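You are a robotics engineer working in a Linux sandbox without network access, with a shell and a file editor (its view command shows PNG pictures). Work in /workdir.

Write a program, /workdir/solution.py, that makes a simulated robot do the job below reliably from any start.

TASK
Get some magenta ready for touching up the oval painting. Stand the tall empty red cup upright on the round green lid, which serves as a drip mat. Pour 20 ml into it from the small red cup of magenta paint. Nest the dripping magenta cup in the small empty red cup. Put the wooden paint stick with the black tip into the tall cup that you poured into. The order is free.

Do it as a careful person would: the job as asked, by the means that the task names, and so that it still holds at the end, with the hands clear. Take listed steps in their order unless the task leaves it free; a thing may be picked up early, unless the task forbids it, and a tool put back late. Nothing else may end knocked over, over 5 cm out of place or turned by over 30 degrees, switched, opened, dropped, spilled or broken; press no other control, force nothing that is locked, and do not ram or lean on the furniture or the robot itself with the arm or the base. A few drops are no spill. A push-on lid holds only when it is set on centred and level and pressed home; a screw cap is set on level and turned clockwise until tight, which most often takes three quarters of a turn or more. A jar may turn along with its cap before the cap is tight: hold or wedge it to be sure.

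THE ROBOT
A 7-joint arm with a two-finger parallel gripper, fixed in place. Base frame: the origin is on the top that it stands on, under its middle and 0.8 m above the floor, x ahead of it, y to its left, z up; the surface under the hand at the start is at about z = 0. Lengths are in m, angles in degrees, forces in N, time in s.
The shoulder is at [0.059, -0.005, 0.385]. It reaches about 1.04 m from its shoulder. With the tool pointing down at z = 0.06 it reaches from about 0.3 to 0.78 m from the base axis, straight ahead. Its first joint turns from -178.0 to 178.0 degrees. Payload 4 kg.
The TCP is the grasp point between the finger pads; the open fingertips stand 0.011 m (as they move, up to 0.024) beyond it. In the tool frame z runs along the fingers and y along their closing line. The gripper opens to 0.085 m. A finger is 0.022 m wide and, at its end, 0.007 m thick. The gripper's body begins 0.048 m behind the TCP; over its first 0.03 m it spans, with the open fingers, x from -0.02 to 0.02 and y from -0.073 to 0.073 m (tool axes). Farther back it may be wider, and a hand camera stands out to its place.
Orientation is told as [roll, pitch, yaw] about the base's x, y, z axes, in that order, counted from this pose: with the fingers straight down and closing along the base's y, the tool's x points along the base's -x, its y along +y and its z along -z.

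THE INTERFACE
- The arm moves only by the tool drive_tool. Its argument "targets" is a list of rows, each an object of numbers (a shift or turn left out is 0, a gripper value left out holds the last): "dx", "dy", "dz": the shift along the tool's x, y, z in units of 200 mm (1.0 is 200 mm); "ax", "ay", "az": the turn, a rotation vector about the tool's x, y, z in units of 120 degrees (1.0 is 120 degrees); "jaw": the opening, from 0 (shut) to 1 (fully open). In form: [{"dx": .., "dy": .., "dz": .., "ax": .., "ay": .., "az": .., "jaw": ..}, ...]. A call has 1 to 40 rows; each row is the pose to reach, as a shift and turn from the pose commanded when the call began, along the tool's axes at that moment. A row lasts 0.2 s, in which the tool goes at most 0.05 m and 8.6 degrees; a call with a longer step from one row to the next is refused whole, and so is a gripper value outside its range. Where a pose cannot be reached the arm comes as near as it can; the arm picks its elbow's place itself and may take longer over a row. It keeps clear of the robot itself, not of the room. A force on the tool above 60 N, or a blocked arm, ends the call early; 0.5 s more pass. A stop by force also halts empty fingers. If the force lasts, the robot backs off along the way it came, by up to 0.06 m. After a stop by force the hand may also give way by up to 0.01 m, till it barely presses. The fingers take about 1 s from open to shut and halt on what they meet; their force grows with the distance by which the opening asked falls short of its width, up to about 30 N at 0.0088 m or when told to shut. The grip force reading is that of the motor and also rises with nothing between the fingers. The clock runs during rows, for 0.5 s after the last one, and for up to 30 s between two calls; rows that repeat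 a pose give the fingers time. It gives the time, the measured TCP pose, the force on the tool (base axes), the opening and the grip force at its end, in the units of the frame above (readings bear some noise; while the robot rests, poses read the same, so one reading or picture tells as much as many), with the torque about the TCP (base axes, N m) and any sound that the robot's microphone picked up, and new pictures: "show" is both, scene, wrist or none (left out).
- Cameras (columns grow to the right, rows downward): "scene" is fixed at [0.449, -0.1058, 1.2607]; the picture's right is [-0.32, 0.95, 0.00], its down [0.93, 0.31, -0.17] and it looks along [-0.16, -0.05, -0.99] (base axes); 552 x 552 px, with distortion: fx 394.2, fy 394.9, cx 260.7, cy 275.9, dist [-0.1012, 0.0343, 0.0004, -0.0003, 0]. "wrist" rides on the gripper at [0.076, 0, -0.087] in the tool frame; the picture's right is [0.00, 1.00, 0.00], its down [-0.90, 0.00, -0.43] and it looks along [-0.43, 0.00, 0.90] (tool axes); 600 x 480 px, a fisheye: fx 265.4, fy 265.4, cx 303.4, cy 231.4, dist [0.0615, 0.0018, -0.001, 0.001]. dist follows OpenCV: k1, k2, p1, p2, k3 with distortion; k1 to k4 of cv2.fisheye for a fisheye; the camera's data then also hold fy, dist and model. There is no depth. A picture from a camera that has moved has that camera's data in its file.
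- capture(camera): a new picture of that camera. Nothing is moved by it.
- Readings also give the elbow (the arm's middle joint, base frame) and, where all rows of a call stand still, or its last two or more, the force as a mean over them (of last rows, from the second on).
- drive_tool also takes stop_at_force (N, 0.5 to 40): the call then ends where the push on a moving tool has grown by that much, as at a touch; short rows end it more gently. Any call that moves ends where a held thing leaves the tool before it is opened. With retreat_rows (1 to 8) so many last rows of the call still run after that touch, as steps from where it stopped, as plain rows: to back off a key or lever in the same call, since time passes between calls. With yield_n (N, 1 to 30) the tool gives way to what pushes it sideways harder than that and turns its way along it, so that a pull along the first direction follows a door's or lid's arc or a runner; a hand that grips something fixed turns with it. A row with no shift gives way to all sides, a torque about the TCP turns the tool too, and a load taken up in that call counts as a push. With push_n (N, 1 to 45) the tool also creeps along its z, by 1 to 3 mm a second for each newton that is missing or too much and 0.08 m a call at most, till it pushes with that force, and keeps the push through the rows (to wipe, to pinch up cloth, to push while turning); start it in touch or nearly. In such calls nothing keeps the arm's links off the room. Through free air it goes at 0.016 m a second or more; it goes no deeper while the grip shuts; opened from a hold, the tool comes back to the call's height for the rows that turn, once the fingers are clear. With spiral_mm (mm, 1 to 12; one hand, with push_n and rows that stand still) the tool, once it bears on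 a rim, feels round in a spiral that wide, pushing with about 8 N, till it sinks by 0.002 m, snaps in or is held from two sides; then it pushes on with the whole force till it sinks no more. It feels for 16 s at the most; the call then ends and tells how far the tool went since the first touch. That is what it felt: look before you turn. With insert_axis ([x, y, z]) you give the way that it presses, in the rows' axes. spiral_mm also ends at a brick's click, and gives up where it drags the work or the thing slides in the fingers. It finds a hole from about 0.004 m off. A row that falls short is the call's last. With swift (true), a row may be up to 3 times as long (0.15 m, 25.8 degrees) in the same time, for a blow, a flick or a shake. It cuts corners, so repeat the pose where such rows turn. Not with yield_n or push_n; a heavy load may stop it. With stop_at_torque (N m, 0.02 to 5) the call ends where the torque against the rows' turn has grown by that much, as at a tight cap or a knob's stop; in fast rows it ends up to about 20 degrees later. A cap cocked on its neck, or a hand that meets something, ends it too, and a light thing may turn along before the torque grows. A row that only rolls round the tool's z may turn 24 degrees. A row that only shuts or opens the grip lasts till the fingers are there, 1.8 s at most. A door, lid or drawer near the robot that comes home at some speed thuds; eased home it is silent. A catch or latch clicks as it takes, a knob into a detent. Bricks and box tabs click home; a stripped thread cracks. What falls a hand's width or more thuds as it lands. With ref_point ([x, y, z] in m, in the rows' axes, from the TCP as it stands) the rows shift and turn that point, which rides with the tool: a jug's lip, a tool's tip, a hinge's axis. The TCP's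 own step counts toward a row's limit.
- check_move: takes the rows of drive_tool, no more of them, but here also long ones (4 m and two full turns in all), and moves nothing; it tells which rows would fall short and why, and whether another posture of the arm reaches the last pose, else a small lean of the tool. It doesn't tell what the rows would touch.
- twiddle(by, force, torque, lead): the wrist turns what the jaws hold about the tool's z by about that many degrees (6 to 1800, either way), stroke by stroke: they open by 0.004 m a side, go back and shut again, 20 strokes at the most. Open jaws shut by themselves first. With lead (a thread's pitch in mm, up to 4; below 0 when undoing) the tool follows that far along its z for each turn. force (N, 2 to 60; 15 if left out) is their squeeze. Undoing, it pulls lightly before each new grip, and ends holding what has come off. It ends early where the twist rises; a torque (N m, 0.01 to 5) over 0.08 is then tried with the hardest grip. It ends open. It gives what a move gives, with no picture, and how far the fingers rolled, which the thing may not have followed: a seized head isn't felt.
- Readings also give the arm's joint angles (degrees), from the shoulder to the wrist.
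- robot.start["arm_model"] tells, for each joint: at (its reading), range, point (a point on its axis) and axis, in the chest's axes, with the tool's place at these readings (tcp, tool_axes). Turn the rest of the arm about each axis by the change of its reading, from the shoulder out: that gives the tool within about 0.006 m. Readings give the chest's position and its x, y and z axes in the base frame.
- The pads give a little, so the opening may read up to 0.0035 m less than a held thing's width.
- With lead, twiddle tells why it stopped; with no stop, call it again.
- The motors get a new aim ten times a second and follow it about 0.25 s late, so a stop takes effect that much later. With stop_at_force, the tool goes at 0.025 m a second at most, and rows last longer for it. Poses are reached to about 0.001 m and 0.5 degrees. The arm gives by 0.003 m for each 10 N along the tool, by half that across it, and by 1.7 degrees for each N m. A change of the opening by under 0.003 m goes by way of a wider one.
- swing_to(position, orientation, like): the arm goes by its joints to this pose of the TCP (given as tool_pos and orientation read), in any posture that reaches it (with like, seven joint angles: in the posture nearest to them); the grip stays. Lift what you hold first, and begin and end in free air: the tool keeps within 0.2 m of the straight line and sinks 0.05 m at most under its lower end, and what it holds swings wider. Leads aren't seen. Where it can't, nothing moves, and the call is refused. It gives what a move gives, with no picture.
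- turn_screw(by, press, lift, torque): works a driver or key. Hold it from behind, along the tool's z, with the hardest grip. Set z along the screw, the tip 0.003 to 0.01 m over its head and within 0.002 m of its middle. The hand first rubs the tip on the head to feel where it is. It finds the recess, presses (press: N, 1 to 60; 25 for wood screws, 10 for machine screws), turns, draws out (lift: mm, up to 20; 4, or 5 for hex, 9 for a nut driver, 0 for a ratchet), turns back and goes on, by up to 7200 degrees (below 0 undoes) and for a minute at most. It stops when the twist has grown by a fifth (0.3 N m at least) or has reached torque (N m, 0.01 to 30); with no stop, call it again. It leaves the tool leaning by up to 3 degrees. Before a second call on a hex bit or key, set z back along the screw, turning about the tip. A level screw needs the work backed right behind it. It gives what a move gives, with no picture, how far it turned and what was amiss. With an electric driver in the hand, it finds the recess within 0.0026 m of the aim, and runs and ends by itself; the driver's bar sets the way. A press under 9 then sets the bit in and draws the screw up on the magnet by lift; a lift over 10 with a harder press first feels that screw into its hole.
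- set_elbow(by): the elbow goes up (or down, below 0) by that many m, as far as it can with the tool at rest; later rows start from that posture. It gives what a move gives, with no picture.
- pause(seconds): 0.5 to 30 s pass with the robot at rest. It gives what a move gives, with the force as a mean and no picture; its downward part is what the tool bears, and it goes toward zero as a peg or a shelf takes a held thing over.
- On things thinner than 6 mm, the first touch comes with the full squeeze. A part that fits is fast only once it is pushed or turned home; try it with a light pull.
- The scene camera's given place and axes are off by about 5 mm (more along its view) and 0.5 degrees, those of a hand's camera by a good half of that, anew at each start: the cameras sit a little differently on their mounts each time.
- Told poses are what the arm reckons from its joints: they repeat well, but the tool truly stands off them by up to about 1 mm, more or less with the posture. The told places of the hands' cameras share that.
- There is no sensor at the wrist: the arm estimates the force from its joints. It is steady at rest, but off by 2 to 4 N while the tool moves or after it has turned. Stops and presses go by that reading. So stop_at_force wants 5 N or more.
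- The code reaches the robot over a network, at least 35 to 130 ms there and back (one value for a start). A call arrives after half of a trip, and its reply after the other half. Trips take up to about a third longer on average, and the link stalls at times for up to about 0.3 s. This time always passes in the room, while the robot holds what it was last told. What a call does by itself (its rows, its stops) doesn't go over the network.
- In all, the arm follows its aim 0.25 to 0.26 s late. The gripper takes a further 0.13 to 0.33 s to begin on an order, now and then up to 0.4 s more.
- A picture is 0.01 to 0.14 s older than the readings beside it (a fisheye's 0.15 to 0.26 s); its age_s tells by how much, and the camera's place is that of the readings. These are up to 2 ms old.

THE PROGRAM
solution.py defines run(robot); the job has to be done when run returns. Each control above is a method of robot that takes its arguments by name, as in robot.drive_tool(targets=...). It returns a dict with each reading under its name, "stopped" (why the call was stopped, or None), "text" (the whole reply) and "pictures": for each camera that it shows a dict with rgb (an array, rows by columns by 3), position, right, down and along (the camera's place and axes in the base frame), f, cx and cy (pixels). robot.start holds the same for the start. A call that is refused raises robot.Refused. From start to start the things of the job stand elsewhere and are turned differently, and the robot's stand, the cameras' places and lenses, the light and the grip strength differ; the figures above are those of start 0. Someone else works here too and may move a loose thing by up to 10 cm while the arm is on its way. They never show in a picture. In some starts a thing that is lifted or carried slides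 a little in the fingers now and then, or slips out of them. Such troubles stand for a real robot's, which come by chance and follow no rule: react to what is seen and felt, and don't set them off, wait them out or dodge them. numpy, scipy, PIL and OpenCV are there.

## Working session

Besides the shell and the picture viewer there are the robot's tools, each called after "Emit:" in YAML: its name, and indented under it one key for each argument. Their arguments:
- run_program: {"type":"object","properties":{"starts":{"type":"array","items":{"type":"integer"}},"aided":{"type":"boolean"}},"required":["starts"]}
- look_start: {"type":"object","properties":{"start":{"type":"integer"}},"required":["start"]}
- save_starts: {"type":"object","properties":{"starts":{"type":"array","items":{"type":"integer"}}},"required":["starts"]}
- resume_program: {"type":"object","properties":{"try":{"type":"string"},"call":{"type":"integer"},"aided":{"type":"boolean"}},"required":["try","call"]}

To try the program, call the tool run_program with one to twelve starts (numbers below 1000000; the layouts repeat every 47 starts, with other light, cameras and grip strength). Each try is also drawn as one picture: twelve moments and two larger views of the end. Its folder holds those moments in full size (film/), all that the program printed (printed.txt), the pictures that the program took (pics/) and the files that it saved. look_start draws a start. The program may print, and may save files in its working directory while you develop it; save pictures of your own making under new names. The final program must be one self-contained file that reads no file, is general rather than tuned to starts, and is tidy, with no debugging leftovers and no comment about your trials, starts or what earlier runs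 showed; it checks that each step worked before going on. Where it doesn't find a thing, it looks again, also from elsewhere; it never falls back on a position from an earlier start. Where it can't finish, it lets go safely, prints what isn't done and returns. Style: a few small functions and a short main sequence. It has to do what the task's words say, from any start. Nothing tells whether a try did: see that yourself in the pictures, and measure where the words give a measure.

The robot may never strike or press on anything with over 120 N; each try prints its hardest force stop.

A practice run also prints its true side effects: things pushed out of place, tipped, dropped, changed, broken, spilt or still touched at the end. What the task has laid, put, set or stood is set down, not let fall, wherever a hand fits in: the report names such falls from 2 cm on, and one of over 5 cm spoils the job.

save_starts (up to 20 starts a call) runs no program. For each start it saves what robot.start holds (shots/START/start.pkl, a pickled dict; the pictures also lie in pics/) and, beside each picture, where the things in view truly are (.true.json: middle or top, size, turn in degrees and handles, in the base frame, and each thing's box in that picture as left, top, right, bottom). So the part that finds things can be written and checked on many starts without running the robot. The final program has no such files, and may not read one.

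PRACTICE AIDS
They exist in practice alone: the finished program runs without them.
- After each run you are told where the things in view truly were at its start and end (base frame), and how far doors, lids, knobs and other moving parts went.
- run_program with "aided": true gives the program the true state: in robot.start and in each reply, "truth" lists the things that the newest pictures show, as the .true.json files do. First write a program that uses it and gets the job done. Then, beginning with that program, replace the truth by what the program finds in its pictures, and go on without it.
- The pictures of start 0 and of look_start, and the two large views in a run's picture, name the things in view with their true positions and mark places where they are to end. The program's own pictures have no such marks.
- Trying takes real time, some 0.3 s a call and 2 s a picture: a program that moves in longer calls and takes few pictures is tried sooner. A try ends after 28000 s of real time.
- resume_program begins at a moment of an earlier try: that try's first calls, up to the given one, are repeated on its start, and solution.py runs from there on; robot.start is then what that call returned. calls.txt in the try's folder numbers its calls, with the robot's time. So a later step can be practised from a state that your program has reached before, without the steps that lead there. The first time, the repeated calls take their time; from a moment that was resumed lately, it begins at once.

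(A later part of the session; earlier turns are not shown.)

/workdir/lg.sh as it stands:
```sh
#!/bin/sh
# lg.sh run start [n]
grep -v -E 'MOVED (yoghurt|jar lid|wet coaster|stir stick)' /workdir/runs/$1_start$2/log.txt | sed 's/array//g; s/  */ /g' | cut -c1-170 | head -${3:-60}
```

Emit:
run_program:
  starts: [10,26,38,83,63,79,84,13,41,14,16,39]
  aided: true

```text
start 10: the program ran to its end; ended at 365 s after 178 calls; force stops 0; side effects: none; picture: runs/047_start10/film.png
truly, at the start (base frame, m): mixing cup middle [0.492, 0.034, 0.043], turned -124.0 degrees; tub lid middle [-0.017, 0.751, 0.005], turned -58.0 degrees; cup of magenta paint middle [0.216, 0.458, 0.024], turned -16.0 degrees; spare paint cup middle [0.164, 0.533, 0.024], turned 127.0 degrees; paint stick middle [0.092, 0.434, 0.001], turned -52.0 degrees; medium pump middle [0.6, -0.01, 0.196], slid to -0.0 (shut 0.0, open 0.013); small spray bottle trigger middle [0.299, -0.05, 0.18], turned to -0.0 degrees (shut 0.0, open 20.0); kitchen roll middle [0.685, 0.15, 0.115], turned -90.0 degrees; small spray bottle middle [0.33, -0.05, 0.112], turned 0.0 degrees; cup of yellow paint middle [0.385, 0.325, 0.024], turned -160.0 degrees; sponge middle [0.524, 0.311, 0.016]; cup of purple paint middle [0.295, 0.32, 0.024], turned -159.0 degrees; medium jug middle [0.62, -0.01, 0.082], turned -90.0 degrees; kitchen scale middle [0.24, 0.13, 0.009], turned -90.0 degrees; stick pot middle [0.65, 0.31, 0.049], turned -90.0 degrees; cup of black paint middle [0.185, 0.305, 0.043], turned -90.0 degrees
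truly, at the end (base frame, m): mixing cup middle [-0.014, 0.752, 0.053], turned 56.0 degrees; tub lid middle [-0.017, 0.751, 0.005], turned -58.0 degrees; cup of magenta paint middle [0.145, 0.525, 0.051], turned -45.0 degrees; spare paint cup middle [0.145, 0.525, 0.024], turned 127.0 degrees; paint stick middle [0.001, 0.764, 0.078], turned 129.0 degrees; oval painting middle [0.273, 0.682, 0.063], turned -105.0 degrees; cup of black paint middle [0.185, 0.305, 0.043], turned -90.0 degrees; yoghurt pot middle [0.472, 0.583, 0.03], turned 53.0 degrees; cup of purple paint middle [0.295, 0.32, 0.024], turned -159.0 degrees
truly, parts that move: medium pump slides from 0 (shut) to 13 (open) mm: -0 at the start, -0 to -0 on the way, -0 at the end; small spray bottle trigger turns from 0 (shut) to 20 (open) degrees: -0 at the start, -0 to -0 on the way, -0 at the end; dial turns from 0 (shut) to 355 (open) degrees: 0 at the start, 0 to 0 on the way, 0 at the end; kitchen scale tare button slides from 0 (shut) to 2 (open) mm: -0 at the start, -0 to -0 on the way, -0 at the end

start 26: the program ran to its end; ended at 925 s after 547 calls; force stops 0; side effects: none; picture: runs/047_start26/film.png
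truly, at the start (base frame, m): mixing cup middle [0.41, -0.463, 0.043], turned 25.0 degrees; tub lid middle [0.032, 0.254, 0.005], turned -64.0 degrees; cup of magenta paint middle [0.397, -0.103, 0.024], turned -22.0 degrees; spare paint cup middle [0.03, -0.241, 0.024], turned -38.0 degrees; paint stick middle [-0.075, -0.39, 0.001], turned -46.0 degrees; kitchen roll middle [0.685, -0.35, 0.115], turned -90.0 degrees; sponge middle [0.524, -0.189, 0.016]; medium pump middle [0.6, -0.51, 0.196], slid to -0.0 (shut 0.0, open 0.013); cup of yellow paint middle [0.385, -0.175, 0.024], turned -160.0 degrees; stick pot middle [0.65, -0.19, 0.049], turned -90.0 degrees; cup of purple paint middle [0.295, -0.18, 0.024], turned -159.0 degrees; small spray bottle trigger middle [0.299, -0.55, 0.18], turned to -0.0 degrees (shut 0.0, open 20.0); medium jug middle [0.62, -0.51, 0.082], turned -90.0 degrees; small spray bottle middle [0.33, -0.55, 0.112], turned 0.0 degrees; cup of black paint middle [0.185, -0.195, 0.043], turned -90.0 degrees; kitchen scale middle [0.24, -0.37, 0.009], turned -90.0 degrees
truly, at the end (base frame, m): mixing cup middle [0.033, 0.253, 0.053], turned 16.0 degrees; tub lid middle [0.032, 0.254, 0.005], turned -64.0 degrees; cup of magenta paint middle [0.03, -0.242, 0.052], turned -172.0 degrees; spare paint cup middle [0.03, -0.242, 0.024], turned -37.0 degrees; paint stick middle [0.027, 0.233, 0.079], turned 156.0 degrees; sponge middle [0.524, -0.189, 0.016]; stick pot middle [0.65, -0.19, 0.049], turned -90.0 degrees; cup of yellow paint middle [0.385, -0.175, 0.024], turned -160.0 degrees; kitchen roll middle [0.685, -0.35, 0.115], turned -90.0 degrees; yoghurt pot middle [0.472, 0.083, 0.03], turned 53.0 degrees; cup of purple paint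 middle [0.295, -0.18, 0.024], turned -159.0 degrees; stir stick middle [0.68, -0.047, 0.001], turned -90.0 degrees; medium pump middle [0.6, -0.51, 0.196], slid to -0.0 (shut 0.0, open 0.013); stir stick middle [0.676, -0.011, 0.001], turned -95.0 degrees; stir stick middle [0.672, 0.025, 0.001], turned -89.0 degrees; jar lid middle [0.7, 0.15, 0.092], turned -98.0 degrees
truly, parts that move: medium pump slides from 0 (shut) to 13 (open) mm: -0 at the start, -0 to -0 on the way, -0 at the end; small spray bottle trigger turns from 0 (shut) to 20 (open) degrees: -0 at the start, -0 to -0 on the way, -0 at the end; kitchen scale tare button slides from 0 (shut) to 2 (open) mm: -0 at the start, -0 to -0 on the way, -0 at the end; dial turns from 0 (shut) to 355 (open) degrees: 0 at the start, 0 to 0 on the way, 0 at the end; blower switch slides from 0 (shut) to 9 (open) mm: 0 at the start, 0 to 0 on the way, 0 at the end
add_stick: stopped in row 13: the held thing left the tool; the commanded pose is now the measured one
add_stick: the paint stick is not to be seen
add_stick: the paint stick is not to be seen
add_stick: the paint stick is not to be seen
add_stick: the paint stick is not to be seen
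Not done: add_stick

start 38: the program ran to its end; ended at 540 s after 250 calls; force stops 0; side effects: none; picture: runs/047_start38/film.png
truly, at the start (base frame, m): mixing cup middle [0.977, -0.306, 0.043], turned 34.0 degrees; tub lid middle [0.25, -0.218, 0.005], turned -12.0 degrees; cup of magenta paint middle [0.547, -0.136, 0.024], turned 37.0 degrees; spare paint cup middle [0.441, -0.143, 0.024], turned 45.0 degrees; paint stick middle [0.342, -0.372, 0.001], turned 23.0 degrees; cup of black paint middle [0.552, -0.29, 0.043], turned -45.0 degrees; oval painting middle [0.347, 0.039, 0.063], turned -60.0 degrees; cup of purple paint middle [0.619, -0.201, 0.024], turned -114.0 degrees
truly, at the end (base frame, m): mixing cup middle [0.973, -0.311, 0.043], turned 43.0 degrees; tub lid middle [0.25, -0.218, 0.005], turned -12.0 degrees; cup of magenta paint middle [0.547, -0.136, 0.024], turned 37.0 degrees; spare paint cup middle [0.441, -0.143, 0.024], turned 45.0 degrees; paint stick middle [0.342, -0.372, 0.001], turned 23.0 degrees; cup of black paint middle [0.552, -0.29, 0.043], turned -45.0 degrees; cup of purple paint middle [0.619, -0.201, 0.024], turned -114.0 degrees; oval painting middle [0.347, 0.039, 0.063], turned -60.0 degrees; cup of yellow paint middle [0.679, -0.134, 0.024], turned -115.0 degrees; yoghurt pot middle [0.558, 0.11, 0.03], turned 98.0 degrees
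truly, parts that move: blower switch slides from 0 (shut) to 9 (open) mm: 0 at the start, 0 to 0 on the way, 0 at the end; spinner platter turns from 0 (shut) to 360 (open) degrees: 0 at the start, 0 to 0 on the way, 0 at the end; kitchen scale tare button slides from 0 (shut) to 2 (open) mm: -0 at the start, -0 to -0 on the way, -0 at the end; medium pump slides from 0 (shut) to 13 (open) mm: -0 at the start, -0 to -0 on the way, -0 at the end; small spray bottle trigger turns from 0 (shut) to 20 (open) degrees: -0 at the start, -0 to -0 on the way, -0 at the end; dial turns from 0 (shut) to 355 (open) degrees: 0 at the start, 0 to 0 on the way, 0 at the end
stand_tall_cup: the green lid is not to be seen
stand_tall_cup: the green lid is not to be seen
stand_tall_cup: the green lid is not to be seen
stand_tall_cup: the green lid is not to be seen
stand_tall_cup: the green lid is not to be seen
Not done: stand_tall_cup, pour_paint, nest_cups, add_stick

start 83: the program ran to its end; ended at 432 s after 209 calls; force stops 0; side effects: none; picture: runs/047_start83/film.png
truly, at the start (base frame, m): mixing cup middle [-0.003, -0.445, 0.043], turned -55.0 degrees; tub lid middle [0.689, -0.041, 0.005], turned 114.0 degrees; cup of magenta paint middle [0.507, -0.163, 0.024], turned 134.0 degrees; spare paint cup middle [0.379, -0.209, 0.024], turned -96.0 degrees; paint stick middle [0.419, -0.014, 0.001], turned -18.0 degrees; cup of purple paint middle [0.32, -0.295, 0.024], turned 111.0 degrees; cup of yellow paint middle [0.325, -0.385, 0.024], turned 110.0 degrees; cup of black paint middle [0.305, -0.185, 0.043], turned 180.0 degrees; yoghurt pot middle [0.583, -0.473, 0.03], turned -37.0 degrees; oval painting middle [0.682, -0.273, 0.063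], turned 165.0 degrees; sponge middle [0.31, -0.524, 0.016]
truly, at the end (base frame, m): mixing cup middle [0.69, -0.04, 0.053], turned 105.0 degrees; tub lid middle [0.689, -0.041, 0.005], turned 114.0 degrees; cup of magenta paint middle [0.377, -0.21, 0.053], turned 171.0 degrees; spare paint cup middle [0.377, -0.21, 0.024], turned -96.0 degrees; paint stick middle [0.69, -0.021, 0.077], turned 176.0 degrees; oval painting middle [0.682, -0.273, 0.063], turned 165.0 degrees; cup of black paint middle [0.305, -0.185, 0.043], turned 180.0 degrees; cup of purple paint middle [0.32, -0.295, 0.024], turned 111.0 degrees; yoghurt pot middle [0.583, -0.473, 0.03], turned -37.0 degrees; cup of yellow paint middle [0.325, -0.385, 0.024], turned 110.0 degrees
truly, parts that move: small spray bottle trigger turns from 0 (shut) to 20 (open) degrees: -0 at the start, -0 to -0 on the way, -0 at the end; medium pump slides from 0 (shut) to 13 (open) mm: -0 at the start, -0 to -0 on the way, -0 at the end; kitchen scale tare button slides from 0 (shut) to 2 (open) mm: -0 at the start, -0 to -0 on the way, -0 at the end; dial turns from 0 (shut) to 355 (open) degrees: 0 at the start, 0 to 0 on the way, 0 at the end
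nest_cups: the magenta cup sits askew in the fingers

start 63: the program ran to its end; ended at 407 s after 214 calls; force stops 0; side effects: none; picture: runs/047_start63/film.png
truly, at the start (base frame, m): mixing cup middle [0.94, -0.176, 0.043], turned 38.0 degrees; tub lid middle [0.193, -0.278, 0.005], turned -119.0 degrees; cup of magenta paint middle [0.779, -0.187, 0.024], turned -60.0 degrees; spare paint cup middle [0.393, -0.17, 0.024], turned 98.0 degrees; paint stick middle [0.373, -0.286, 0.001], turned 134.0 degrees; oval painting middle [0.347, 0.039, 0.063], turned -60.0 degrees; yoghurt pot middle [0.558, 0.11, 0.03], turned 98.0 degrees; cup of purple paint middle [0.619, -0.201, 0.024], turned -114.0 degrees; cup of yellow paint middle [0.679, -0.134, 0.024], turned -115.0 degrees; cup of black paint middle [0.552, -0.29, 0.043], turned -45.0 degrees
truly, at the end (base frame, m): mixing cup middle [0.19, -0.279, 0.053], turned 39.0 degrees; tub lid middle [0.194, -0.278, 0.005], turned -119.0 degrees; cup of magenta paint middle [0.392, -0.169, 0.052], turned -139.0 degrees; spare paint cup middle [0.392, -0.169, 0.024], turned 99.0 degrees; paint stick middle [0.208, -0.272, 0.077], turned 110.0 degrees; yoghurt pot middle [0.308, -0.014, 0.03], turned -145.0 degrees
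truly, parts that move: blower switch slides from 0 (shut) to 9 (open) mm: 0 at the start, 0 to 0 on the way, 0 at the end; spinner platter turns from 0 (shut) to 360 (open) degrees: 0 at the start, 0 to 0 on the way, 0 at the end; kitchen scale tare button slides from 0 (shut) to 2 (open) mm: -0 at the start, -0 to -0 on the way, -0 at the end; medium pump slides from 0 (shut) to 13 (open) mm: -0 at the start, -0 to -0 on the way, -0 at the end; small spray bottle trigger turns from 0 (shut) to 20 (open) degrees: -0 at the start, -0 to -0 on the way, -0 at the end; dial turns from 0 (shut) to 355 (open) degrees: 0 at the start, 0 to 0 on the way, 0 at the end; spinner knob turns from 0 (shut) to 90 (open) degrees: 0 at the start, 0 to 0 on the way, 0 at the end
add_stick: the paint stick is no longer where it was

start 79: the program ran to its end; ended at 377 s after 207 calls; force stops 0; side effects: none; picture: runs/047_start79/film.png
truly, at the start (base frame, m): mixing cup middle [0.146, -0.536, 0.043], turned -161.0 degrees; tub lid middle [0.762, 0.012, 0.005], turned -2.0 degrees; cup of magenta paint middle [0.419, -0.329, 0.024], turned 118.0 degrees; spare paint cup middle [0.264, -0.096, 0.024], turned -2.0 degrees; paint stick middle [0.492, 0.106, 0.001], turned 116.0 degrees; cup of black paint middle [0.305, -0.185, 0.043], turned 180.0 degrees
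truly, at the end (base frame, m): mixing cup middle [0.764, 0.011, 0.053], turned -62.0 degrees; tub lid middle [0.762, 0.012, 0.005], turned -2.0 degrees; cup of magenta paint middle [0.264, -0.095, 0.051], turned 138.0 degrees; spare paint cup middle [0.264, -0.095, 0.024], turned -2.0 degrees; paint stick middle [0.492, 0.106, 0.001], turned 116.0 degrees
truly, parts that move: small spray bottle trigger turns from 0 (shut) to 20 (open) degrees: -0 at the start, -0 to -0 on the way, -0 at the end; medium pump slides from 0 (shut) to 13 (open) mm: -0 at the start, -0 to -0 on the way, -0 at the end; dial turns from 0 (shut) to 355 (open) degrees: 0 at the start, 0 to 0 on the way, 0 at the end; kitchen scale tare button slides from 0 (shut) to 2 (open) mm: -0 at the start, -0 to -0 on the way, -0 at the end
add_stick: the paint stick is no longer where it was
add_stick: the paint stick is no longer where it was
add_stick: the paint stick is no longer where it was
add_stick: the paint stick is no longer where it was
add_stick: the paint stick is no longer where it was
Not done: add_stick

start 84: the program ran to its end; ended at 461 s after 271 calls; force stops 0; side effects: none; picture: runs/047_start84/film.png
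truly, at the start (base frame, m): mixing cup middle [0.896, -0.323, 0.043], turned 120.0 degrees; tub lid middle [0.354, -0.143, 0.005], turned 41.0 degrees; cup of magenta paint middle [0.702, 0.028, 0.024], turned 112.0 degrees; spare paint cup middle [0.532, -0.109, 0.024], turned -103.0 degrees; paint stick middle [0.26, -0.409, 0.001], turned 17.0 degrees; cup of black paint middle [0.552, -0.29, 0.043], turned -45.0 degrees
truly, at the end (base frame, m): mixing cup middle [0.342, -0.175, 0.053], turned -171.0 degrees; tub lid middle [0.343, -0.173, 0.005], turned 41.0 degrees; cup of magenta paint middle [0.532, -0.111, 0.052], turned 162.0 degrees; spare paint cup middle [0.532, -0.111, 0.024], turned -101.0 degrees; paint stick middle [0.26, -0.409, 0.001], turned 17.0 degrees
truly, parts that move: blower switch slides from 0 (shut) to 9 (open) mm: 0 at the start, 0 to 0 on the way, 0 at the end; spinner platter turns from 0 (shut) to 360 (open) degrees: 0 at the start, 0 to 0 on the way, 0 at the end; kitchen scale tare button slides from 0 (shut) to 2 (open) mm: -0 at the start, -0 to -0 on the way, -0 at the end; medium pump slides from 0 (shut) to 13 (open) mm: -0 at the start, -0 to -0 on the way, -0 at the end; small spray bottle trigger turns from 0 (shut) to 20 (open) degrees: -0 at the start, -0 to -0 on the way, -0 at the end; dial turns from 0 (shut) to 355 (open) degrees: 0 at the start, 0 to 0 on the way, 0 at the end; spinner knob turns from 0 (shut) to 90 (open) degrees: 0 at the start, 0 to 0 on the way, 0 at the end
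add_stick: the paint stick is no longer where it was
add_stick: the paint stick is no longer where it was
add_stick: the paint stick is no longer where it was
add_stick: the paint stick is no longer where it was
add_stick: the paint stick is no longer where it was
Not done: add_stick

start 13: the program ran to its end; ended at 359 s after 171 calls; force stops 0; side effects: none; picture: runs/047_start13/film.png
truly, at the start (base frame, m): mixing cup middle [0.022, -0.495, 0.043], turned -150.0 degrees; tub lid middle [0.732, 0.076, 0.005], turned 68.0 degrees; cup of magenta paint middle [0.474, -0.273, 0.024], turned -19.0 degrees; spare paint cup middle [0.454, -0.374, 0.024], turned -82.0 degrees; paint stick middle [0.432, -0.096, 0.001], turned 88.0 degrees; oval painting middle [0.682, -0.273, 0.063], turned 165.0 degrees; cup of black paint middle [0.305, -0.185, 0.043], turned 180.0 degrees; cup of purple paint middle [0.32, -0.295, 0.024], turned 111.0 degrees; cup of yellow paint middle [0.325, -0.385, 0.024], turned 110.0 degrees; yoghurt pot middle [0.583, -0.473, 0.03], turned -37.0 degrees
truly, at the end (base frame, m): mixing cup middle [0.73, 0.076, 0.053], turned 1.0 degrees; tub lid middle [0.732, 0.076, 0.005], turned 68.0 degrees; cup of magenta paint middle [0.453, -0.376, 0.052], turned -31.0 degrees; spare paint cup middle [0.453, -0.376, 0.024], turned -80.0 degrees; paint stick middle [0.746, 0.066, 0.078], turned 58.0 degrees; oval painting middle [0.682, -0.273, 0.063], turned 165.0 degrees; cup of black paint middle [0.305, -0.185, 0.043], turned 180.0 degrees
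truly, parts that move: medium pump slides from 0 (shut) to 13 (open) mm: -0 at the start, -0 to -0 on the way, -0 at the end; dial turns from 0 (shut) to 355 (open) degrees: 0 at the start, 0 to 0 on the way, 0 at the end; kitchen scale tare button slides from 0 (shut) to 2 (open) mm: -0 at the start, -0 to -0 on the way, -0 at the end; small spray bottle trigger turns from 0 (shut) to 20 (open) degrees: -0 at the start, -0 to -0 on the way, -0 at the end

start 41: the program ran to its end; ended at 716 s after 424 calls; force stops 0; side effects: stick black on the floor; stick black was dropped, not set down; picture: runs/047_start41/film.png
truly, at the start (base frame, m): mixing cup middle [0.864, -0.333, 0.043], turned 86.0 degrees; tub lid middle [0.084, -0.21, 0.005], turned -30.0 degrees; cup of magenta paint middle [0.648, -0.104, 0.024], turned -167.0 degrees; spare paint cup middle [0.299, -0.416, 0.024], turned -76.0 degrees; paint stick middle [0.55, -0.66, 0.001], turned 29.0 degrees; yoghurt pot middle [0.558, 0.039, 0.03], turned 98.0 degrees; jar lid middle [0.672, 0.248, 0.092], turned -53.0 degrees; yoghurt pot middle [0.526, 0.168, 0.03], turned 161.0 degrees; jar lid middle [0.583, 0.346, 0.092], turned -23.0 degrees; oval painting middle [0.347, -0.032, 0.063], turned -60.0 degrees; varnish jar middle [0.672, 0.248, 0.048], turned -53.0 degrees; jar lid middle [0.51, 0.388, 0.092], turned -41.0 degrees; jar of black paint middle [0.583, 0.346, 0.048], turned -23.0 degrees; stir stick middle [0.74, 0.14, 0.001], turned -44.0 degrees; stir stick middle [0.769, 0.117, 0.001], turned -50.0 degrees; jar of purple paint middle [0.51, 0.388, 0.048], turned -41.0 degrees
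truly, at the end (base frame, m): mixing cup middle [0.085, -0.209, 0.053], turned 105.0 degrees; tub lid middle [0.084, -0.21, 0.005], turned -30.0 degrees; cup of magenta paint middle [0.298, -0.417, 0.051], turned 143.0 degrees; spare paint cup middle [0.298, -0.417, 0.024], turned -76.0 degrees; oval painting middle [0.347, -0.032, 0.063], turned -60.0 degrees; cup of black paint middle [0.552, -0.36, 0.043], turned -45.0 degrees; cup of purple paint middle [0.619, -0.272, 0.024], turned -114.0 degrees; cup of yellow paint middle [0.679, -0.205, 0.024], turned -115.0 degrees; yoghurt pot middle [0.558, 0.039, 0.03], turned 98.0 degrees
truly, parts that move: blower switch slides from 0 (shut) to 9 (open) mm: 0 at the start, 0 to 0 on the way, 0 at the end; spinner platter turns from 0 (shut) to 360 (open) degrees: 0 at the start, 0 to 0 on the way, 0 at the end; spinner knob turns from 0 (shut) to 90 (open) degrees: 0 at the start, 0 to 0 on the way, 0 at the end; medium pump slides from 0 (shut) to 13 (open) mm: -0 at the start, -0 to -0 on the way, -0 at the end; small spray bottle trigger turns from 0 (shut) to 20 (open) degrees: -0 at the start, -0 to -0 on the way, -0 at the end; kitchen scale tare button slides from 0 (shut) to 2 (open) mm: -0 at the start, -0 to -0 on the way, -0 at the end; dial turns from 0 (shut) to 355 (open) degrees: 0 at the start, 0 to 0 on the way, 0 at the end
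add_stick: the fingertips found nothing to touch
add_stick: stopped in row 23: the held thing left the tool; the commanded pose is now the measured one
add_stick: the paint stick is not to be seen
add_stick: the paint stick is not to be seen
add_stick: the paint stick is not to be seen
Not done: add_stick

start 14: the program ran to its end; ended at 883 s after 512 calls; force stops 0; side effects: none; picture: runs/047_start14/film.png
truly, at the start (base frame, m): mixing cup middle [0.852, -0.233, 0.043], turned 26.0 degrees; tub lid middle [0.108, -0.244, 0.005], turned 31.0 degrees; cup of magenta paint middle [0.496, -0.152, 0.024], turned 155.0 degrees; spare paint cup middle [0.474, -0.363, 0.024], turned 169.0 degrees; paint stick middle [0.409, -0.464, 0.001], turned 149.0 degrees; cup of black paint middle [0.552, -0.29, 0.043], turned -45.0 degrees; cup of purple paint middle [0.619, -0.202, 0.024], turned -114.0 degrees
truly, at the end (base frame, m): mixing cup middle [0.107, -0.246, 0.053], turned 25.0 degrees; tub lid middle [0.108, -0.244, 0.005], turned 31.0 degrees; cup of magenta paint middle [0.474, -0.364, 0.051], turned -155.0 degrees; spare paint cup middle [0.474, -0.364, 0.024], turned 170.0 degrees; paint stick middle [0.121, -0.233, 0.078], turned 131.0 degrees; jar lid middle [0.51, 0.458, 0.092], turned -41.0 degrees; jar lid middle [0.583, 0.417, 0.092], turned -23.0 degrees; yoghurt pot middle [0.526, 0.239, 0.03], turned 161.0 degrees; jar of purple paint middle [0.51, 0.458, 0.048], turned -41.0 degrees; jar lid middle [0.672, 0.318, 0.092], turned -53.0 degrees; jar lid middle [0.423, 0.581, 0.092], turned -56.0 degrees; jar of black paint middle [0.583, 0.417, 0.048], turned -23.0 degrees; oval painting middle [0.347, 0.039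, 0.063], turned -60.0 degrees; blow pipe middle [0.242, 0.409, 0.01], turned -41.0 degrees; yoghurt pot middle [0.558, 0.11, 0.03], turned 98.0 degrees; varnish jar middle [0.672, 0.318, 0.048], turned -53.0 degrees
truly, parts that move: blower switch slides from 0 (shut) to 9 (open) mm: 0 at the start, 0 to 0 on the way, 0 at the end; spinner platter turns from 0 (shut) to 360 (open) degrees: 0 at the start, 0 to 0 on the way, 0 at the end; kitchen scale tare button slides from 0 (shut) to 2 (open) mm: -0 at the start, -0 to -0 on the way, -0 at the end; medium pump slides from 0 (shut) to 13 (open) mm: -0 at the start, -0 to -0 on the way, -0 at the end; small spray bottle trigger turns from 0 (shut) to 20 (open) degrees: -0 at the start, -0 to -0 on the way, -0 at the end; dial turns from 0 (shut) to 355 (open) degrees: 0 at the start, 0 to 0 on the way, 0 at the end; spinner knob turns from 0 (shut) to 90 (open) degrees: 0 at the start, 0 to 0 on the way, 0 at the end
add_stick: stopped in row 24: the held thing left the tool; the commanded pose is now the measured one
add_stick: the paint stick is not to be seen
add_stick: the paint stick is not to be seen
add_stick: the paint stick is not to be seen
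add_stick: the paint stick is not to be seen
Not done: add_stick

start 16: the program ran to its end; ended at 466 s after 245 calls; force stops 0; side effects: none; picture: runs/047_start16/film.png
truly, at the start (base frame, m): mixing cup middle [0.94, -0.176, 0.043], turned 38.0 degrees; tub lid middle [0.193, -0.278, 0.005], turned -119.0 degrees; cup of magenta paint middle [0.779, -0.187, 0.024], turned -60.0 degrees; spare paint cup middle [0.393, -0.17, 0.024], turned 98.0 degrees; paint stick middle [0.373, -0.286, 0.001], turned 134.0 degrees; oval painting middle [0.347, 0.039, 0.063], turned -60.0 degrees; yoghurt pot middle [0.558, 0.11, 0.03], turned 98.0 degrees; yoghurt pot middle [0.526, 0.239, 0.03], turned 161.0 degrees; jar lid middle [0.672, 0.318, 0.092], turned -53.0 degrees; cup of yellow paint middle [0.679, -0.134, 0.024], turned -115.0 degrees; cup of purple paint middle [0.619, -0.201, 0.024], turned -114.0 degrees; varnish jar middle [0.672, 0.318, 0.048], turned -53.0 degrees
truly, at the end (base frame, m): mixing cup middle [0.189, -0.28, 0.053], turned 39.0 degrees; tub lid middle [0.193, -0.278, 0.005], turned -119.0 degrees; cup of magenta paint middle [0.393, -0.168, 0.053], turned -140.0 degrees; spare paint cup middle [0.393, -0.168, 0.024], turned 102.0 degrees; paint stick middle [0.207, -0.274, 0.077], turned 111.0 degrees; yoghurt pot middle [0.308, -0.014, 0.03], turned -145.0 degrees
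truly, parts that move: blower switch slides from 0 (shut) to 9 (open) mm: 0 at the start, 0 to 0 on the way, 0 at the end; spinner platter turns from 0 (shut) to 360 (open) degrees: 0 at the start, 0 to 0 on the way, 0 at the end; medium pump slides from 0 (shut) to 13 (open) mm: -0 at the start, -0 to -0 on the way, -0 at the end; small spray bottle trigger turns from 0 (shut) to 20 (open) degrees: -0 at the start, -0 to -0 on the way, -0 at the end; kitchen scale tare button slides from 0 (shut) to 2 (open) mm: -0 at the start, -0 to -0 on the way, -0 at the end; dial turns from 0 (shut) to 355 (open) degrees: 0 at the start, 0 to 0 on the way, 0 at the end; spinner knob turns from 0 (shut) to 90 (open) degrees: 0 at the start, 0 to 0 on the way, 0 at the end
nest_cups: the magenta cup does not sink into the empty one
nest_cups: the magenta cup does not sink into the empty one
nest_cups: the magenta cup does not sink into the empty one
add_stick: stopped in row 5: the held thing left the tool; the commanded pose is now the measured one

start 39: the program ran to its end; ended at 373 s after 202 calls; force stops 0; side effects: none; picture: runs/047_start39/film.png
truly, at the start (base frame, m): mixing cup middle [0.864, -0.232, 0.043], turned -59.0 degrees; tub lid middle [0.3, -0.283, 0.005], turned -66.0 degrees; cup of magenta paint middle [0.563, -0.148, 0.024], turned 128.0 degrees; spare paint cup middle [0.47, -0.121, 0.024], turned 154.0 degrees; paint stick middle [0.423, -0.519, 0.001], turned -177.0 degrees; yoghurt pot middle [0.558, 0.11, 0.03], turned 98.0 degrees; oval painting middle [0.347, 0.039, 0.063], turned -60.0 degrees; yoghurt pot middle [0.526, 0.239, 0.03], turned 161.0 degrees; jar lid middle [0.672, 0.318, 0.092], turned -53.0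 degrees; cup of yellow paint middle [0.679, -0.134, 0.024], turned -115.0 degrees; varnish jar middle [0.672, 0.318, 0.048], turned -53.0 degrees; cup of purple paint middle [0.619, -0.201, 0.024], turned -114.0 degrees; sponge middle [0.787, -0.046, 0.016]; stir stick middle [0.74, 0.21, 0.001], turned -44.0 degrees; stir stick middle [0.769, 0.188, 0.001], turned -50.0 degrees; jar lid middle [0.583, 0.417, 0.092], turned -23.0 degrees
truly, at the end (base frame, m): mixing cup middle [0.299, -0.281, 0.053], turned -120.0 degrees; tub lid middle [0.3, -0.283, 0.005], turned -66.0 degrees; cup of magenta paint middle [0.486, -0.14, 0.053], turned 119.0 degrees; spare paint cup middle [0.487, -0.139, 0.024], turned 154.0 degrees; paint stick middle [0.28, -0.283, 0.078], turned -83.0 degrees; yoghurt pot middle [0.308, -0.014, 0.03], turned -145.0 degrees; oval painting middle [0.347, 0.039, 0.063], turned -60.0 degrees
truly, parts that move: blower switch slides from 0 (shut) to 9 (open) mm: 0 at the start, 0 to 0 on the way, 0 at the end; spinner platter turns from 0 (shut) to 360 (open) degrees: 0 at the start, 0 to 0 on the way, 0 at the end; kitchen scale tare button slides from 0 (shut) to 2 (open) mm: -0 at the start, -0 to -0 on the way, -0 at the end; medium pump slides from 0 (shut) to 13 (open) mm: -0 at the start, -0 to -0 on the way, -0 at the end; small spray bottle trigger turns from 0 (shut) to 20 (open) degrees: -0 at the start, -0 to -0 on the way, -0 at the end; dial turns from 0 (shut) to 355 (open) degrees: 0 at the start, 0 to 0 on the way, 0 at the end
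```

```bash
cd /workdir; for s in 26 14 41 16; do echo "-- $s"; ./lg.sh 047 $s 300 | awk '/search paint stick pic [23456]/{f=1} f' | grep -v 'check:' | head -22; done
```

```text
-- 26
 356.1 search paint stick pic 48 0.66 (([-0.8, -0.6, -1. ]), 0)
 359.9 unwind
 369.9 approach #0/8 cost 0.74 swivel 160 tilt 15 q [-130 57 -25 85 19 56 145] 
 369.9 confirm paint stick pic 49 True 0.95 (([-0.1, -1.2, -1. ]), 0)
 371.9 confirm paint stick pic 50 True 0.83 (([-0.1, -1. , -1. ]), 0)
 377.4 stop: stopped in row 10: the force on the tool changed by as much as was ask [-0.1055, -0.4208, 0.0251]
 382.5 took paint stick 0.0181 5.0 real 31s
 385.4 hold paint stick pic 52 gap 0.0184 track 0.97 [ 0.6 -0. 0.2] [ 0.9 -0.2 0.6] err (([-0.2, -0.9, -0.8]), 0) nom 1 
 405.4 approach #0/41 cost 0.27 swivel -57 tilt -51 q [ 64 18 -20 121 -20 43 -79] 
 405.4 hold paint stick pic 53 gap 0.0181 track 0.73 [-0.3 -0.5 -2.2] [-0.6 4.9 -0.1] err (([-2.3, -0.9, 1.9]), 43) nom 40 SLID
 405.4 confirm tall cup pic 53 True 0.84 (([ 0.5, -1.3, -0.5]), 0)
 409.8 approach #0/43 cost 0.31 swivel -60 tilt -46 q [ 65 13 -20 111 -19 57 -85] 
 409.8 hold paint stick pic 54 gap 0.0181 track 0.73 [-1. -0.5 1.3] [0.1 3.2 0.2] err (([-1.1, -0.5, 3.5]), 46) nom 43 
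 409.8 confirm tall cup pic 54 True 0.85 (([ 0.1, 0.4, -0.5]), 0)
 413.9 TEXT heard: thud
 413.9 stop: stopped in row 13: the held thing left the tool; the commanded pose is [0.0375, 0.2604, 0.2615]
 419.1 released
 426.9 unwind
 438.2 search paint stick pic 56 0.00 -
 474.1 search paint stick pic 66 0.27 (([ 672.3, -281. , -79. ]), 120)
 490.0 search paint stick pic 68 0.21 (([ 708.4, -235.2, -79. ]), 120)
 528.3 search paint stick pic 78 0.31 (([ 675.9, -280.7, -79. ]), 120)
-- 14
 256.6 search paint stick pic 36 0.71 (([-1.6, -0.4, -1. ]), 0)
 265.1 approach #0/6 cost 0.39 swivel -80 tilt 15 q [-19 59 37 87 -25 41 -62] 
 265.1 confirm paint stick pic 37 True 0.85 (([-0.7, 2.6, -1. ]), 0)
 266.9 confirm paint stick pic 38 True 0.82 (([-0.7, 1.8, -1. ]), 0)
 272.4 stop: stopped in row 10: the force on the tool changed by as much as was ask [0.4305, -0.4264, 0.0254]
 276.4 took paint stick 0.0183 4.3 real 30s
 279.2 hold paint stick pic 40 gap 0.0183 track 0.97 [ 0.7 -1.2 0.9] [-1.6 -0.2 -0. ] err (([ 0.3, 2.4, -0.5]), 0) nom 2 
 286.5 approach #0/127 cost 0.00 swivel -32 tilt -51 q [-49 9 38 134 -26 55 -33] 
 286.5 track 0.50 [-0.3 2.6 -2.1] [ 2.9 -0.4 -0.3]
 286.5 hold paint stick pic 41 gap 0.0183 track 0.50 [-0.3 2.6 -2.1] [ 2.9 -0.4 -0.3] err (([0.9, 1.6, 0.9]), 35) nom 35 
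 286.5 confirm tall cup pic 41 True 0.97 (([ 0. , 2.2, -0.5]), 0)
 296.5 stop: stopped in row 24: the held thing left the tool; the commanded pose is [0.1136, -0.2395, 0.1337]
 301.7 released
 309.3 unwind
 315.1 search paint stick pic 43 0.00 -
 350.2 search paint stick pic 53 0.31 (([-447.3, 359.2, -78. ]), 57)
 380.4 search paint stick pic 55 0.16 (([-311.9, 205.1, -78. ]), 57)
 424.4 search paint stick pic 65 0.24 (([-43.4, 578.5, -78. ]), 57)
 446.9 search paint stick pic 67 0.25 (([-44.4, 566.1, -78. ]), 57)
 455.5 unwind
 460.7 search paint stick pic 69 0.31 (([-149.5, 482.9, -78. ]), 57)
 501.6 search paint stick pic 79 0.29 (([-445.2, 357.6, -78. ]), 57)
-- 41
 266.1 search paint stick pic 36 0.74 (([ 0.2, -0.6, -1. ]), 0)
 273.4 approach #0/1 cost 12.86 swivel -8 tilt 30 q [-51 73 2 46 4 32 -12] spin
 273.4 confirm paint stick pic 37 True 0.91 (([-1.3, -1.4, -1. ]), 0)
 275.2 confirm paint stick pic 38 True 0.93 (([-1.8, 0.4, -1. ]), 0)
 281.4 grasp TROUBLE the fingertips found nothing to touch
 293.0 unwind
 298.4 search paint stick pic 40 0.75 (([ 0.1, -1.5, -1. ]), 0)
 306.5 approach #0/1 cost 12.88 swivel -8 tilt 30 q [-50 73 6 45 -1 32 -9] spin
 306.5 confirm paint stick pic 41 True 0.95 (([-0.9, -0.9, -1. ]), 0)
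 308.3 confirm paint stick pic 42 True 0.93 (([-2.2, -0.1, -1. ]), 0)
 314.4 stop: stopped in row 13: the force on the tool changed by as much as was ask [0.5704, -0.6994, 0.0254]
 318.5 took paint stick 0.0182 2.5 real 28s
 322.0 track 0.21 [2.5 3.4 1.9] [-0.6 -1.1 0.8]
 322.0 hold paint stick pic 44 gap 0.0179 track 0.21 [2.5 3.4 1.9] [-0.6 -1.1 0.8] err (([-0.9, 0.7, 2.1]), 4) nom 0 
 329.5 TEXT heard: thud
 329.5 stop: stopped in row 23: the held thing left the tool; the commanded pose is [0.1814, -0.5658, 0.1759]
 329.5 approach TROUBLE stopped in row 23: the held thing left the tool; the commanded pose is now the measured one
 334.8 released
 343.2 unwind
 349.4 search paint stick pic 46 0.09 (([343.6, -30.9, 799. ]), 180)
 386.0 search paint stick pic 56 0.25 (([459.6, 490.1, 799. ]), 180)
 400.6 search paint stick pic 58 0.22 (([454.7, 485.9, 799. ]), 180)
-- 16
 360.6 search paint stick pic 52 0.62 (([ 3.8, 0.3, -1. ]), 0)
 364.3 unwind
 372.2 approach #0/8 cost 0.47 swivel -90 tilt -15 q [-48 46 0 111 -33 28 -58] 
 372.2 confirm paint stick pic 53 True 0.62 (([ 0.5, 0. , -1. ]), 0)
 373.9 confirm paint stick pic 54 True 0.63 (([ 0.2, 1.3, -1. ]), 0)
 379.4 stop: stopped in row 10: the force on the tool changed by as much as was ask [0.4093, -0.2471, 0.0261]
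 384.1 took paint stick 0.0185 4.4 real 27s
 385.8 stop: stopped in row 5: the held thing left the tool; the commanded pose is [0.4091, -0.2477, 0.0456]
 390.9 released
 400.8 unwind
 405.6 search paint stick pic 57 0.61 (([ 0.7, -1.7, -1. ]), 0)
 415.4 approach #0/6 cost 0.66 swivel -88 tilt -15 q [-38 46 16 112 -50 36 -41] 
 415.4 confirm paint stick pic 58 True 0.60 (([ 0.5, -0.4, -1. ]), 0)
 417.1 confirm paint stick pic 59 True 0.65 (([ 1. , 0.4, -1. ]), 0)
 422.4 stop: stopped in row 9: the force on the tool changed by as much as was aske [0.4094, -0.2468, 0.0261]
 427.4 took paint stick 0.0185 4.3 real 27s
 430.3 hold paint stick pic 61 gap 0.0185 track 0.99 [ 0.2 0.5 -0.1] [ 0.7 0.1 -0.2] err (([ 0.7, 1.2, -0.5]), 0) nom 1 
 437.6 approach #0/125 cost 0.02 swivel -50 tilt -81 q [-41 14 34 125 -37 51 -61] 
 437.6 hold paint stick pic 62 gap 0.0185 track 0.99 [ 0.3 0.4 -0.2] [-0.1 0.2 -0. ] err (([ 1.8, 0.7, -1.1]), 5) nom 5 
 437.6 confirm tall cup pic 62 True 0.96 (([ 0.9, -1.3, -0.5]), 0)
 455.8 released
 466.0 search tall cup pic 64 0.58 (([ 0.1, -1.4, -0.5]), 0)
```

```bash
cd /workdir && for s in 79 84; do echo "-- $s"; ./lg.sh 047 $s 300 | grep 'stick\|approach' | tail -14; done; echo -- 38; ./lg.sh 047 38 26 | tail -18; echo -- 83;  ./lg.sh 047 83 300 | grep -A12 'took magenta' | head -20; echo -- 16; ./lg.sh 047 16 300 | grep -A32 'took magenta' | head -36
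```

```text
-- 79
 290.9 confirm paint stick pic 40 False 0.06 (([ 1.6, -0.2, -1. ]), 0)
 290.9 grasp TROUBLE the paint stick is no longer where it was
 306.9 search paint stick pic 42 0.81 (([ 2.3, -0.4, -1. ]), 0)
 314.8 approach #0/5 cost 0.95 swivel 8 tilt -30 q [20 74 8 44 -3 92 10] spin
 314.8 confirm paint stick pic 43 False 0.12 (([ 2.3, -0.4, -1. ]), 0)
 314.8 grasp TROUBLE the paint stick is no longer where it was
 330.5 search paint stick pic 45 0.79 (([ 2.4, -0.2, -1. ]), 0)
 338.2 approach #0/4 cost 0.95 swivel 8 tilt -30 q [20 74 8 44 -3 92 10] spin
 338.2 confirm paint stick pic 46 False 0.10 (([ 2.4, -0.2, -1. ]), 0)
 338.2 grasp TROUBLE the paint stick is no longer where it was
 353.8 search paint stick pic 48 0.81 (([ 1.6, -0.4, -1. ]), 0)
 361.4 approach #0/5 cost 0.95 swivel 8 tilt -30 q [20 74 8 44 -3 92 10] spin
 361.4 confirm paint stick pic 49 False 0.05 (([ 1.6, -0.4, -1. ]), 0)
 361.4 grasp TROUBLE the paint stick is no longer where it was
-- 84
 386.7 search paint stick pic 60 0.67 (([-0.6, -2.7, -1. ]), 0)
 394.5 approach #0/4 cost 1.02 swivel -7 tilt -30 q [-65 76 10 39 -12 95 -2] spin
 394.5 confirm paint stick pic 61 False 0.22 (([-0.6, -2.7, -1. ]), 0)
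 394.5 grasp TROUBLE the paint stick is no longer where it was
 410.1 search paint stick pic 63 0.66 (([-0.4, -2.8, -1. ]), 0)
 418.6 approach #0/4 cost 1.02 swivel -7 tilt -30 q [-65 76 10 39 -12 96 -2] spin
 418.6 confirm paint stick pic 64 True 0.49 (([-1.2, -1.9, -1. ]), 0)
 420.3 confirm paint stick pic 65 False 0.16 (([-1.2, -1.9, -1. ]), 0)
 420.3 grasp TROUBLE the paint stick is no longer where it was
 435.6 search paint stick pic 67 0.68 (([-0.6, -2.4, -1. ]), 0)
 443.9 approach #0/4 cost 1.02 swivel -7 tilt -30 q [-65 76 10 39 -12 96 -2] spin
 443.9 confirm paint stick pic 68 True 0.48 (([-1.7, -2.8, -1. ]), 0)
 445.9 confirm paint stick pic 69 False 0.21 (([-1.7, -2.8, -1. ]), 0)
 445.9 grasp TROUBLE the paint stick is no longer where it was
-- 38
 69.8 search green lid pic 11 0.82 (([-1.5, 2.4, 0. ]), 0)
 75.0 unwind
 86.0 search tall cup pic 14 0.96 (([-1.1, 0.9, -0.5]), 0)
 94.7 approach #0/4 cost 0.92 swivel -16 tilt 57 q [ 0 82 34 54 5 -4 -46] 
 94.7 confirm tall cup pic 15 True 0.58 (([-3.1, 0. , -0.5]), 0)
 96.5 confirm tall cup pic 16 True 0.63 (([-2.6, 0.3, -0.5]), 0)
 102.7 took tall cup 0.0643 0.1 real 23s
 105.3 hold tall cup pic 17 gap 0.0643 err (([-1.9, 1.2, 10.4]), 0) nom 0 
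 122.8 approach #0/56 cost 0.22 swivel 117 tilt 57 q [-172 98 -79 122 49 61 75] 
 122.8 hold tall cup pic 18 gap 0.0643 err (([-1.8, 0.5, 11.9]), 1) nom 0 
 122.8 confirm green lid pic 18 False 0.00 (([-1.5, 2.4, 0. ]), 0)
 122.8 search green lid pic 18 0.00 -
 150.1 released
 159.8 unwind
 165.4 search green lid pic 20 0.83 (([-1.3, 2.2, 0. ]), 0)
 170.2 unwind
 181.2 search tall cup pic 23 0.89 (([-1.3, 1.3, -0.5]), 0)
 189.5 approach #0/4 cost 0.81 swivel -16 tilt 57 q [ 1 82 35 55 12 -4 -54] 
-- 83
 171.8 took magenta cup 0.044 12.5 real 28s
 175.1 hold magenta cup pic 28 gap 0.044 track 0.69 [ 0.5 -0.5 0.3] [ 0.1 -1.9 0.2] err (([-0. , -0.3, 0.2]), 0) nom 2 
 184.9 approach #0/72 cost 0.00 swivel -44 tilt 64 q [ -1 51 1 73 -2 58 -28] spin
 184.9 hold magenta cup pic 29 gap 0.044 track 0.63 [-0.5 0.3 0.8] [ 0.2 -0.7 0. ] err (([ 0.9, -1.2, 0.7]), 2) nom 1 
 184.9 confirm tall cup pic 29 True 0.98 (([-0.2, -1.6, -0.5]), 0)
 190.0 hold magenta cup pic 30 gap 0.044 track 0.62 [ 0.5 0.1 -0.1] [-0.1 0.2 -0.2] err (([ 0.6, -0.9, 0.1]), 2) nom 0 
 190.0 confirm tall cup pic 30 True 0.92 (([-0.6, -1.2, -0.5]), 0)
 210.9 tipped 57
 222.6 hold magenta cup pic 32 gap 0.044 track 0.62 [-0.1 -0.4 -1. ] [ 0.1 1. -0.1] err (([-0.3, -0.7, 0.1]), 2) nom 1 
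 222.6 confirm tall cup pic 32 True 0.98 (([-0.1, -3.4, -0.5]), 0)
 222.6 volume pic 32 16.39033520288432
 229.1 approach #0/72 cost 0.00 swivel -44 tilt 65 q [ -3 51 -2 74 1 57 -29] spin
 229.1 hold magenta cup pic 33 gap 0.044 track 0.60 [0.1 0.4 0.7] [ 0.3 -1.2 0.8] err (([ 0.3, -1.1, 0.7]), 1) nom 1 
--
 330.1 took magenta cup 0.0448 16.1 real 25s
 333.0 hold magenta cup pic 45 gap 0.0448 track 0.95 [-0. 0.1 0.1] [-0.1 0.1 -0.1] err (([0.5, 0.6, 0.1]), 0) nom 0 
 340.3 approach #0/70 cost 0.17 swivel 38 tilt 10 q [-59 13 -9 132 -12 28 60] 
 340.3 hold magenta cup pic 46 gap 0.0448 track 0.77 [-0.2 -0.4 0.1] [ 0. -0.8 0.2] err (([0.3, 0.3, 0.2]), 0) nom 1 
 340.3 confirm small empty cup pic 46 True 0.98 (([-0.8, -0.9, 0. ]), 0)
 350.3 stop: stopped in row 16: the force on the tool changed by as much as was ask [0.3789, -0.2101, 0.0782]
-- 16
 226.5 took magenta cup 0.0447 18.2 real 31s
 229.3 hold magenta cup pic 40 gap 0.0447 track 0.93 [ 0. -0.3 -0. ] [ 0.5 -0.2 0.1] err (([ 1.1, -0.9, -0.2]), 0) nom 1 
 245.0 approach #0/68 cost 0.01 swivel 36 tilt -56 q [-109 28 -29 135 10 20 73] 
 245.0 hold magenta cup pic 41 gap 0.0447 track 0.87 [0.5 0.1 0.4] [ 0.3 -0.8 -0.3] err (([ 1.2, -0.8, -0.5]), 1) nom 1 
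 245.0 confirm tall cup pic 41 True 0.98 (([-0.5, -2. , -0.5]), 0)
 248.7 hold magenta cup pic 42 gap 0.0447 track 0.87 [-0.6 0.1 0.1] [-0.1 -0. -0. ] err (([ 1.1, -1.2, -0.7]), 1) nom 0 
 248.7 confirm tall cup pic 42 True 0.93 (([ 2.2, -1.5, -0.5]), 0)
 268.9 tipped 61
 279.9 hold magenta cup pic 44 gap 0.0447 track 0.86 [ 0.1 -0.2 -0.3] [-0.2 0.3 -0. ] err (([ 0.7, -1.1, -0.6]), 1) nom 1 
 279.9 confirm tall cup pic 44 True 0.98 (([-0.3, -2.9, -0.5]), 0)
 279.9 volume pic 44 20.13232693814914
 291.1 approach #0/72 cost 0.39 swivel -70 tilt 9 q [ -1 29 10 127 12 22 -91] 
 291.1 hold magenta cup pic 45 gap 0.0447 track 0.79 [-0.8 0.3 -0.4] [ 0.4 -0.3 0.8] err (([ 0.3, -2.5, -0.6]), 0) nom 1 
 291.1 confirm small empty cup pic 45 True 0.98 (([ 0.1, -0.2, 0. ]), 0)
 300.1 stop: stopped in row 12: the force on the tool changed by as much as was ask [0.3929, -0.1697, 0.0897]
 302.2 MOVED spare paint cup [0.393, -0.167, 0.026] -> [0.393, -0.172, 0.024] tilt 0
 305.8 approach #0/72 cost 0.46 swivel -71 tilt 9 q [ -1 29 11 127 9 22 -89] 
 305.8 hold magenta cup pic 46 gap 0.0447 track 0.61 [-0.4 0.3 1.3] [1.5 4.3 0.2] err (([ 0.2, -4.4, -0.2]), 9) nom 5 
 305.8 confirm small empty cup pic 46 True 0.97 (([-0.3, 0.6, 0. ]), 0)
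 314.1 stop: stopped in row 10: the force on the tool changed by as much as was ask [0.3924, -0.1699, 0.0953]
 319.7 approach #0/72 cost 0.41 swivel -74 tilt 13 q [ 9 30 20 129 10 18 -93] 
 319.7 hold magenta cup pic 47 gap 0.0447 track 0.70 [ 0.1 -0.2 0.1] [0.5 3.3 0.3] err (([ 0.3, -3.8, 0.1]), 8) nom 3 
 319.7 confirm small empty cup pic 47 True 0.98 (([-0.5, 0.6, 0. ]), 0)
 327.8 MOVED spare paint cup [0.393, -0.172, 0.024] -> [0.393, -0.168, 0.025] tilt 2
 327.8 stop: stopped in row 10: the force on the tool changed by as much as was ask [0.3923, -0.1704, 0.0944]
 333.3 approach #0/68 cost 0.42 swivel -76 tilt 17 q [ 18 31 27 131 10 16 -95] 
 333.3 hold magenta cup pic 48 gap 0.0447 track 0.74 [ 0.2 0.1 -0.3] [ 2.5 10. 1.2] err (([-0.5, -1.7, -0. ]), 10) nom 10 SLID
 333.3 confirm small empty cup pic 48 True 0.98 (([-0.8, -0.2, 0. ]), 0)
 339.2 approach #0/68 cost 0.55 swivel -86 tilt 27 q [ 37 38 41 133 13 13 -109] 
 339.2 hold magenta cup pic 49 gap 0.0447 track 0.72 [ 0.3 0.2 -0.7] [-2. 1. -0.9] err (([ 0.8, -0.9, -1.1]), 4) nom 2 
 339.2 confirm small empty cup pic 49 True 0.98 (([-0.1, -0.2, 0. ]), 0)
 348.8 stop: stopped in row 17: the force on the tool changed by as much as was ask [0.3926, -0.1679, 0.0773]
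 354.1 released
```

```bash
cd /workdir && for d in runs/046_*; do echo $d; cat $d/log.txt | cut -c1-90; done; ls -la --time-style=full-iso runs/046_start*/log.txt runs/046_start*/solution.py | awk '{print $7}' | sort | sed -n '1p;$p'
```

```text
runs/046_start103
45 0.017 trouble the arm fell short of its aim
runs/046_start150
45 0.017 trouble the arm fell short of its aim
runs/046_start244
45 0.017 trouble the arm fell short of its aim
runs/046_start291
45 0.017 trouble the arm fell short of its aim
runs/046_start338
45 0.017 skip
20 0.017 180 t 29 18.3/3.6 [18.1/2 t3] [18.1/4 t6] LOST
45 0.0162 skip
20 0.0162 180 t 29 18.1/5.7 [18.1/6 t0] [18.1/5 t15]
30 0.0166 180 t 29 18.3/4.6 [18.3/5 t0] [18.3/5 t0]
45 0.017 skip
20 0.017 180 t 25 18.3/4.4 [18.3/4 t1] LOST
45 0.0162 trouble the arm fell short of its aim 18.3/4.4 [18.3/4 t1] LOST
runs/046_start38
45 0.017 skip
20 0.017 180 t 30 18.4/2.4 [18.4/3 t0] [18.4/2 t1]
45 0.0162 skip
20 0.0162 180 t 30 18.4/8.4 [17.9/8 t0] [17.9/8 t1]
30 0.0166 180 t 21 18.4/5.1 [18.4/5 t0] LOST
45 0.017 skip
20 0.017 trouble the arm fell short of its aim 18.4/3.6
runs/046_start56
45 0.017 skip
20 0.017 180 t 29 18.3/4.6 [18.3/4 t0] [18.3/4 t0]
45 0.0162 skip
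20 0.0162 180 t 29 18.3/5.5 [18.1/5 t3] [17.6/4 t5]
30 0.0166 180 t 29 18.3/6.4 [18.3/6 t0] [18.3/6 t0]
45 0.017 skip
20 0.017 180 t 30 18.3/5.1 [18.3/4 t0] [18.1/4 t0]
45 0.0162 skip
20 0.0162 180 t 30 18.3/8.2 [18.3/7 t1] [18.3/7 t1]
30 0.0166 180 t 29 18.3/4.6 [17.6/3 t0] [17.6/3 t0]
runs/046_start83
45 0.017 0 t 27 18.4/6.8 [18.4/6 t0] LOST
20 0.017 0 t 1 18.4/2.6 LOST
45 0.0162 0 t 31 18.4/7.0 [18.4/7 t3] [18.4/6 t7]
20 0.0162 0 t 30 18.4/6.3 [18.4/6 t0] [18.4/6 t4]
30 0.0166 0 t 30 18.4/5.4 [18.4/6 t0] [18.4/5 t0]
45 0.017 0 t 30 18.4/4.8 [18.4/5 t4] [18.4/4 t10] LOST
20 0.017 0 t 30 18.4/3.7 [18.0/2 t3] [18.0/2 t3]
45 0.0162 0 t 22 18.4/9.7 [18.4/10 t3] LOST
20 0.0162 0 t 30 18.4/4.6 [18.4/5 t5] [18.4/5 t5]
30 0.0166 0 t 30 18.4/4.1 [18.4/4 t0] [18.4/4 t1]
runs/046_start9
45 0.017 skip
20 0.017 180 t 1 18.4/4.4 LOST
45 0.0162 trouble the arm fell short of its aim 18.4/4.4 LOST
16:35:22.800051025
16:46:03.787910762
```

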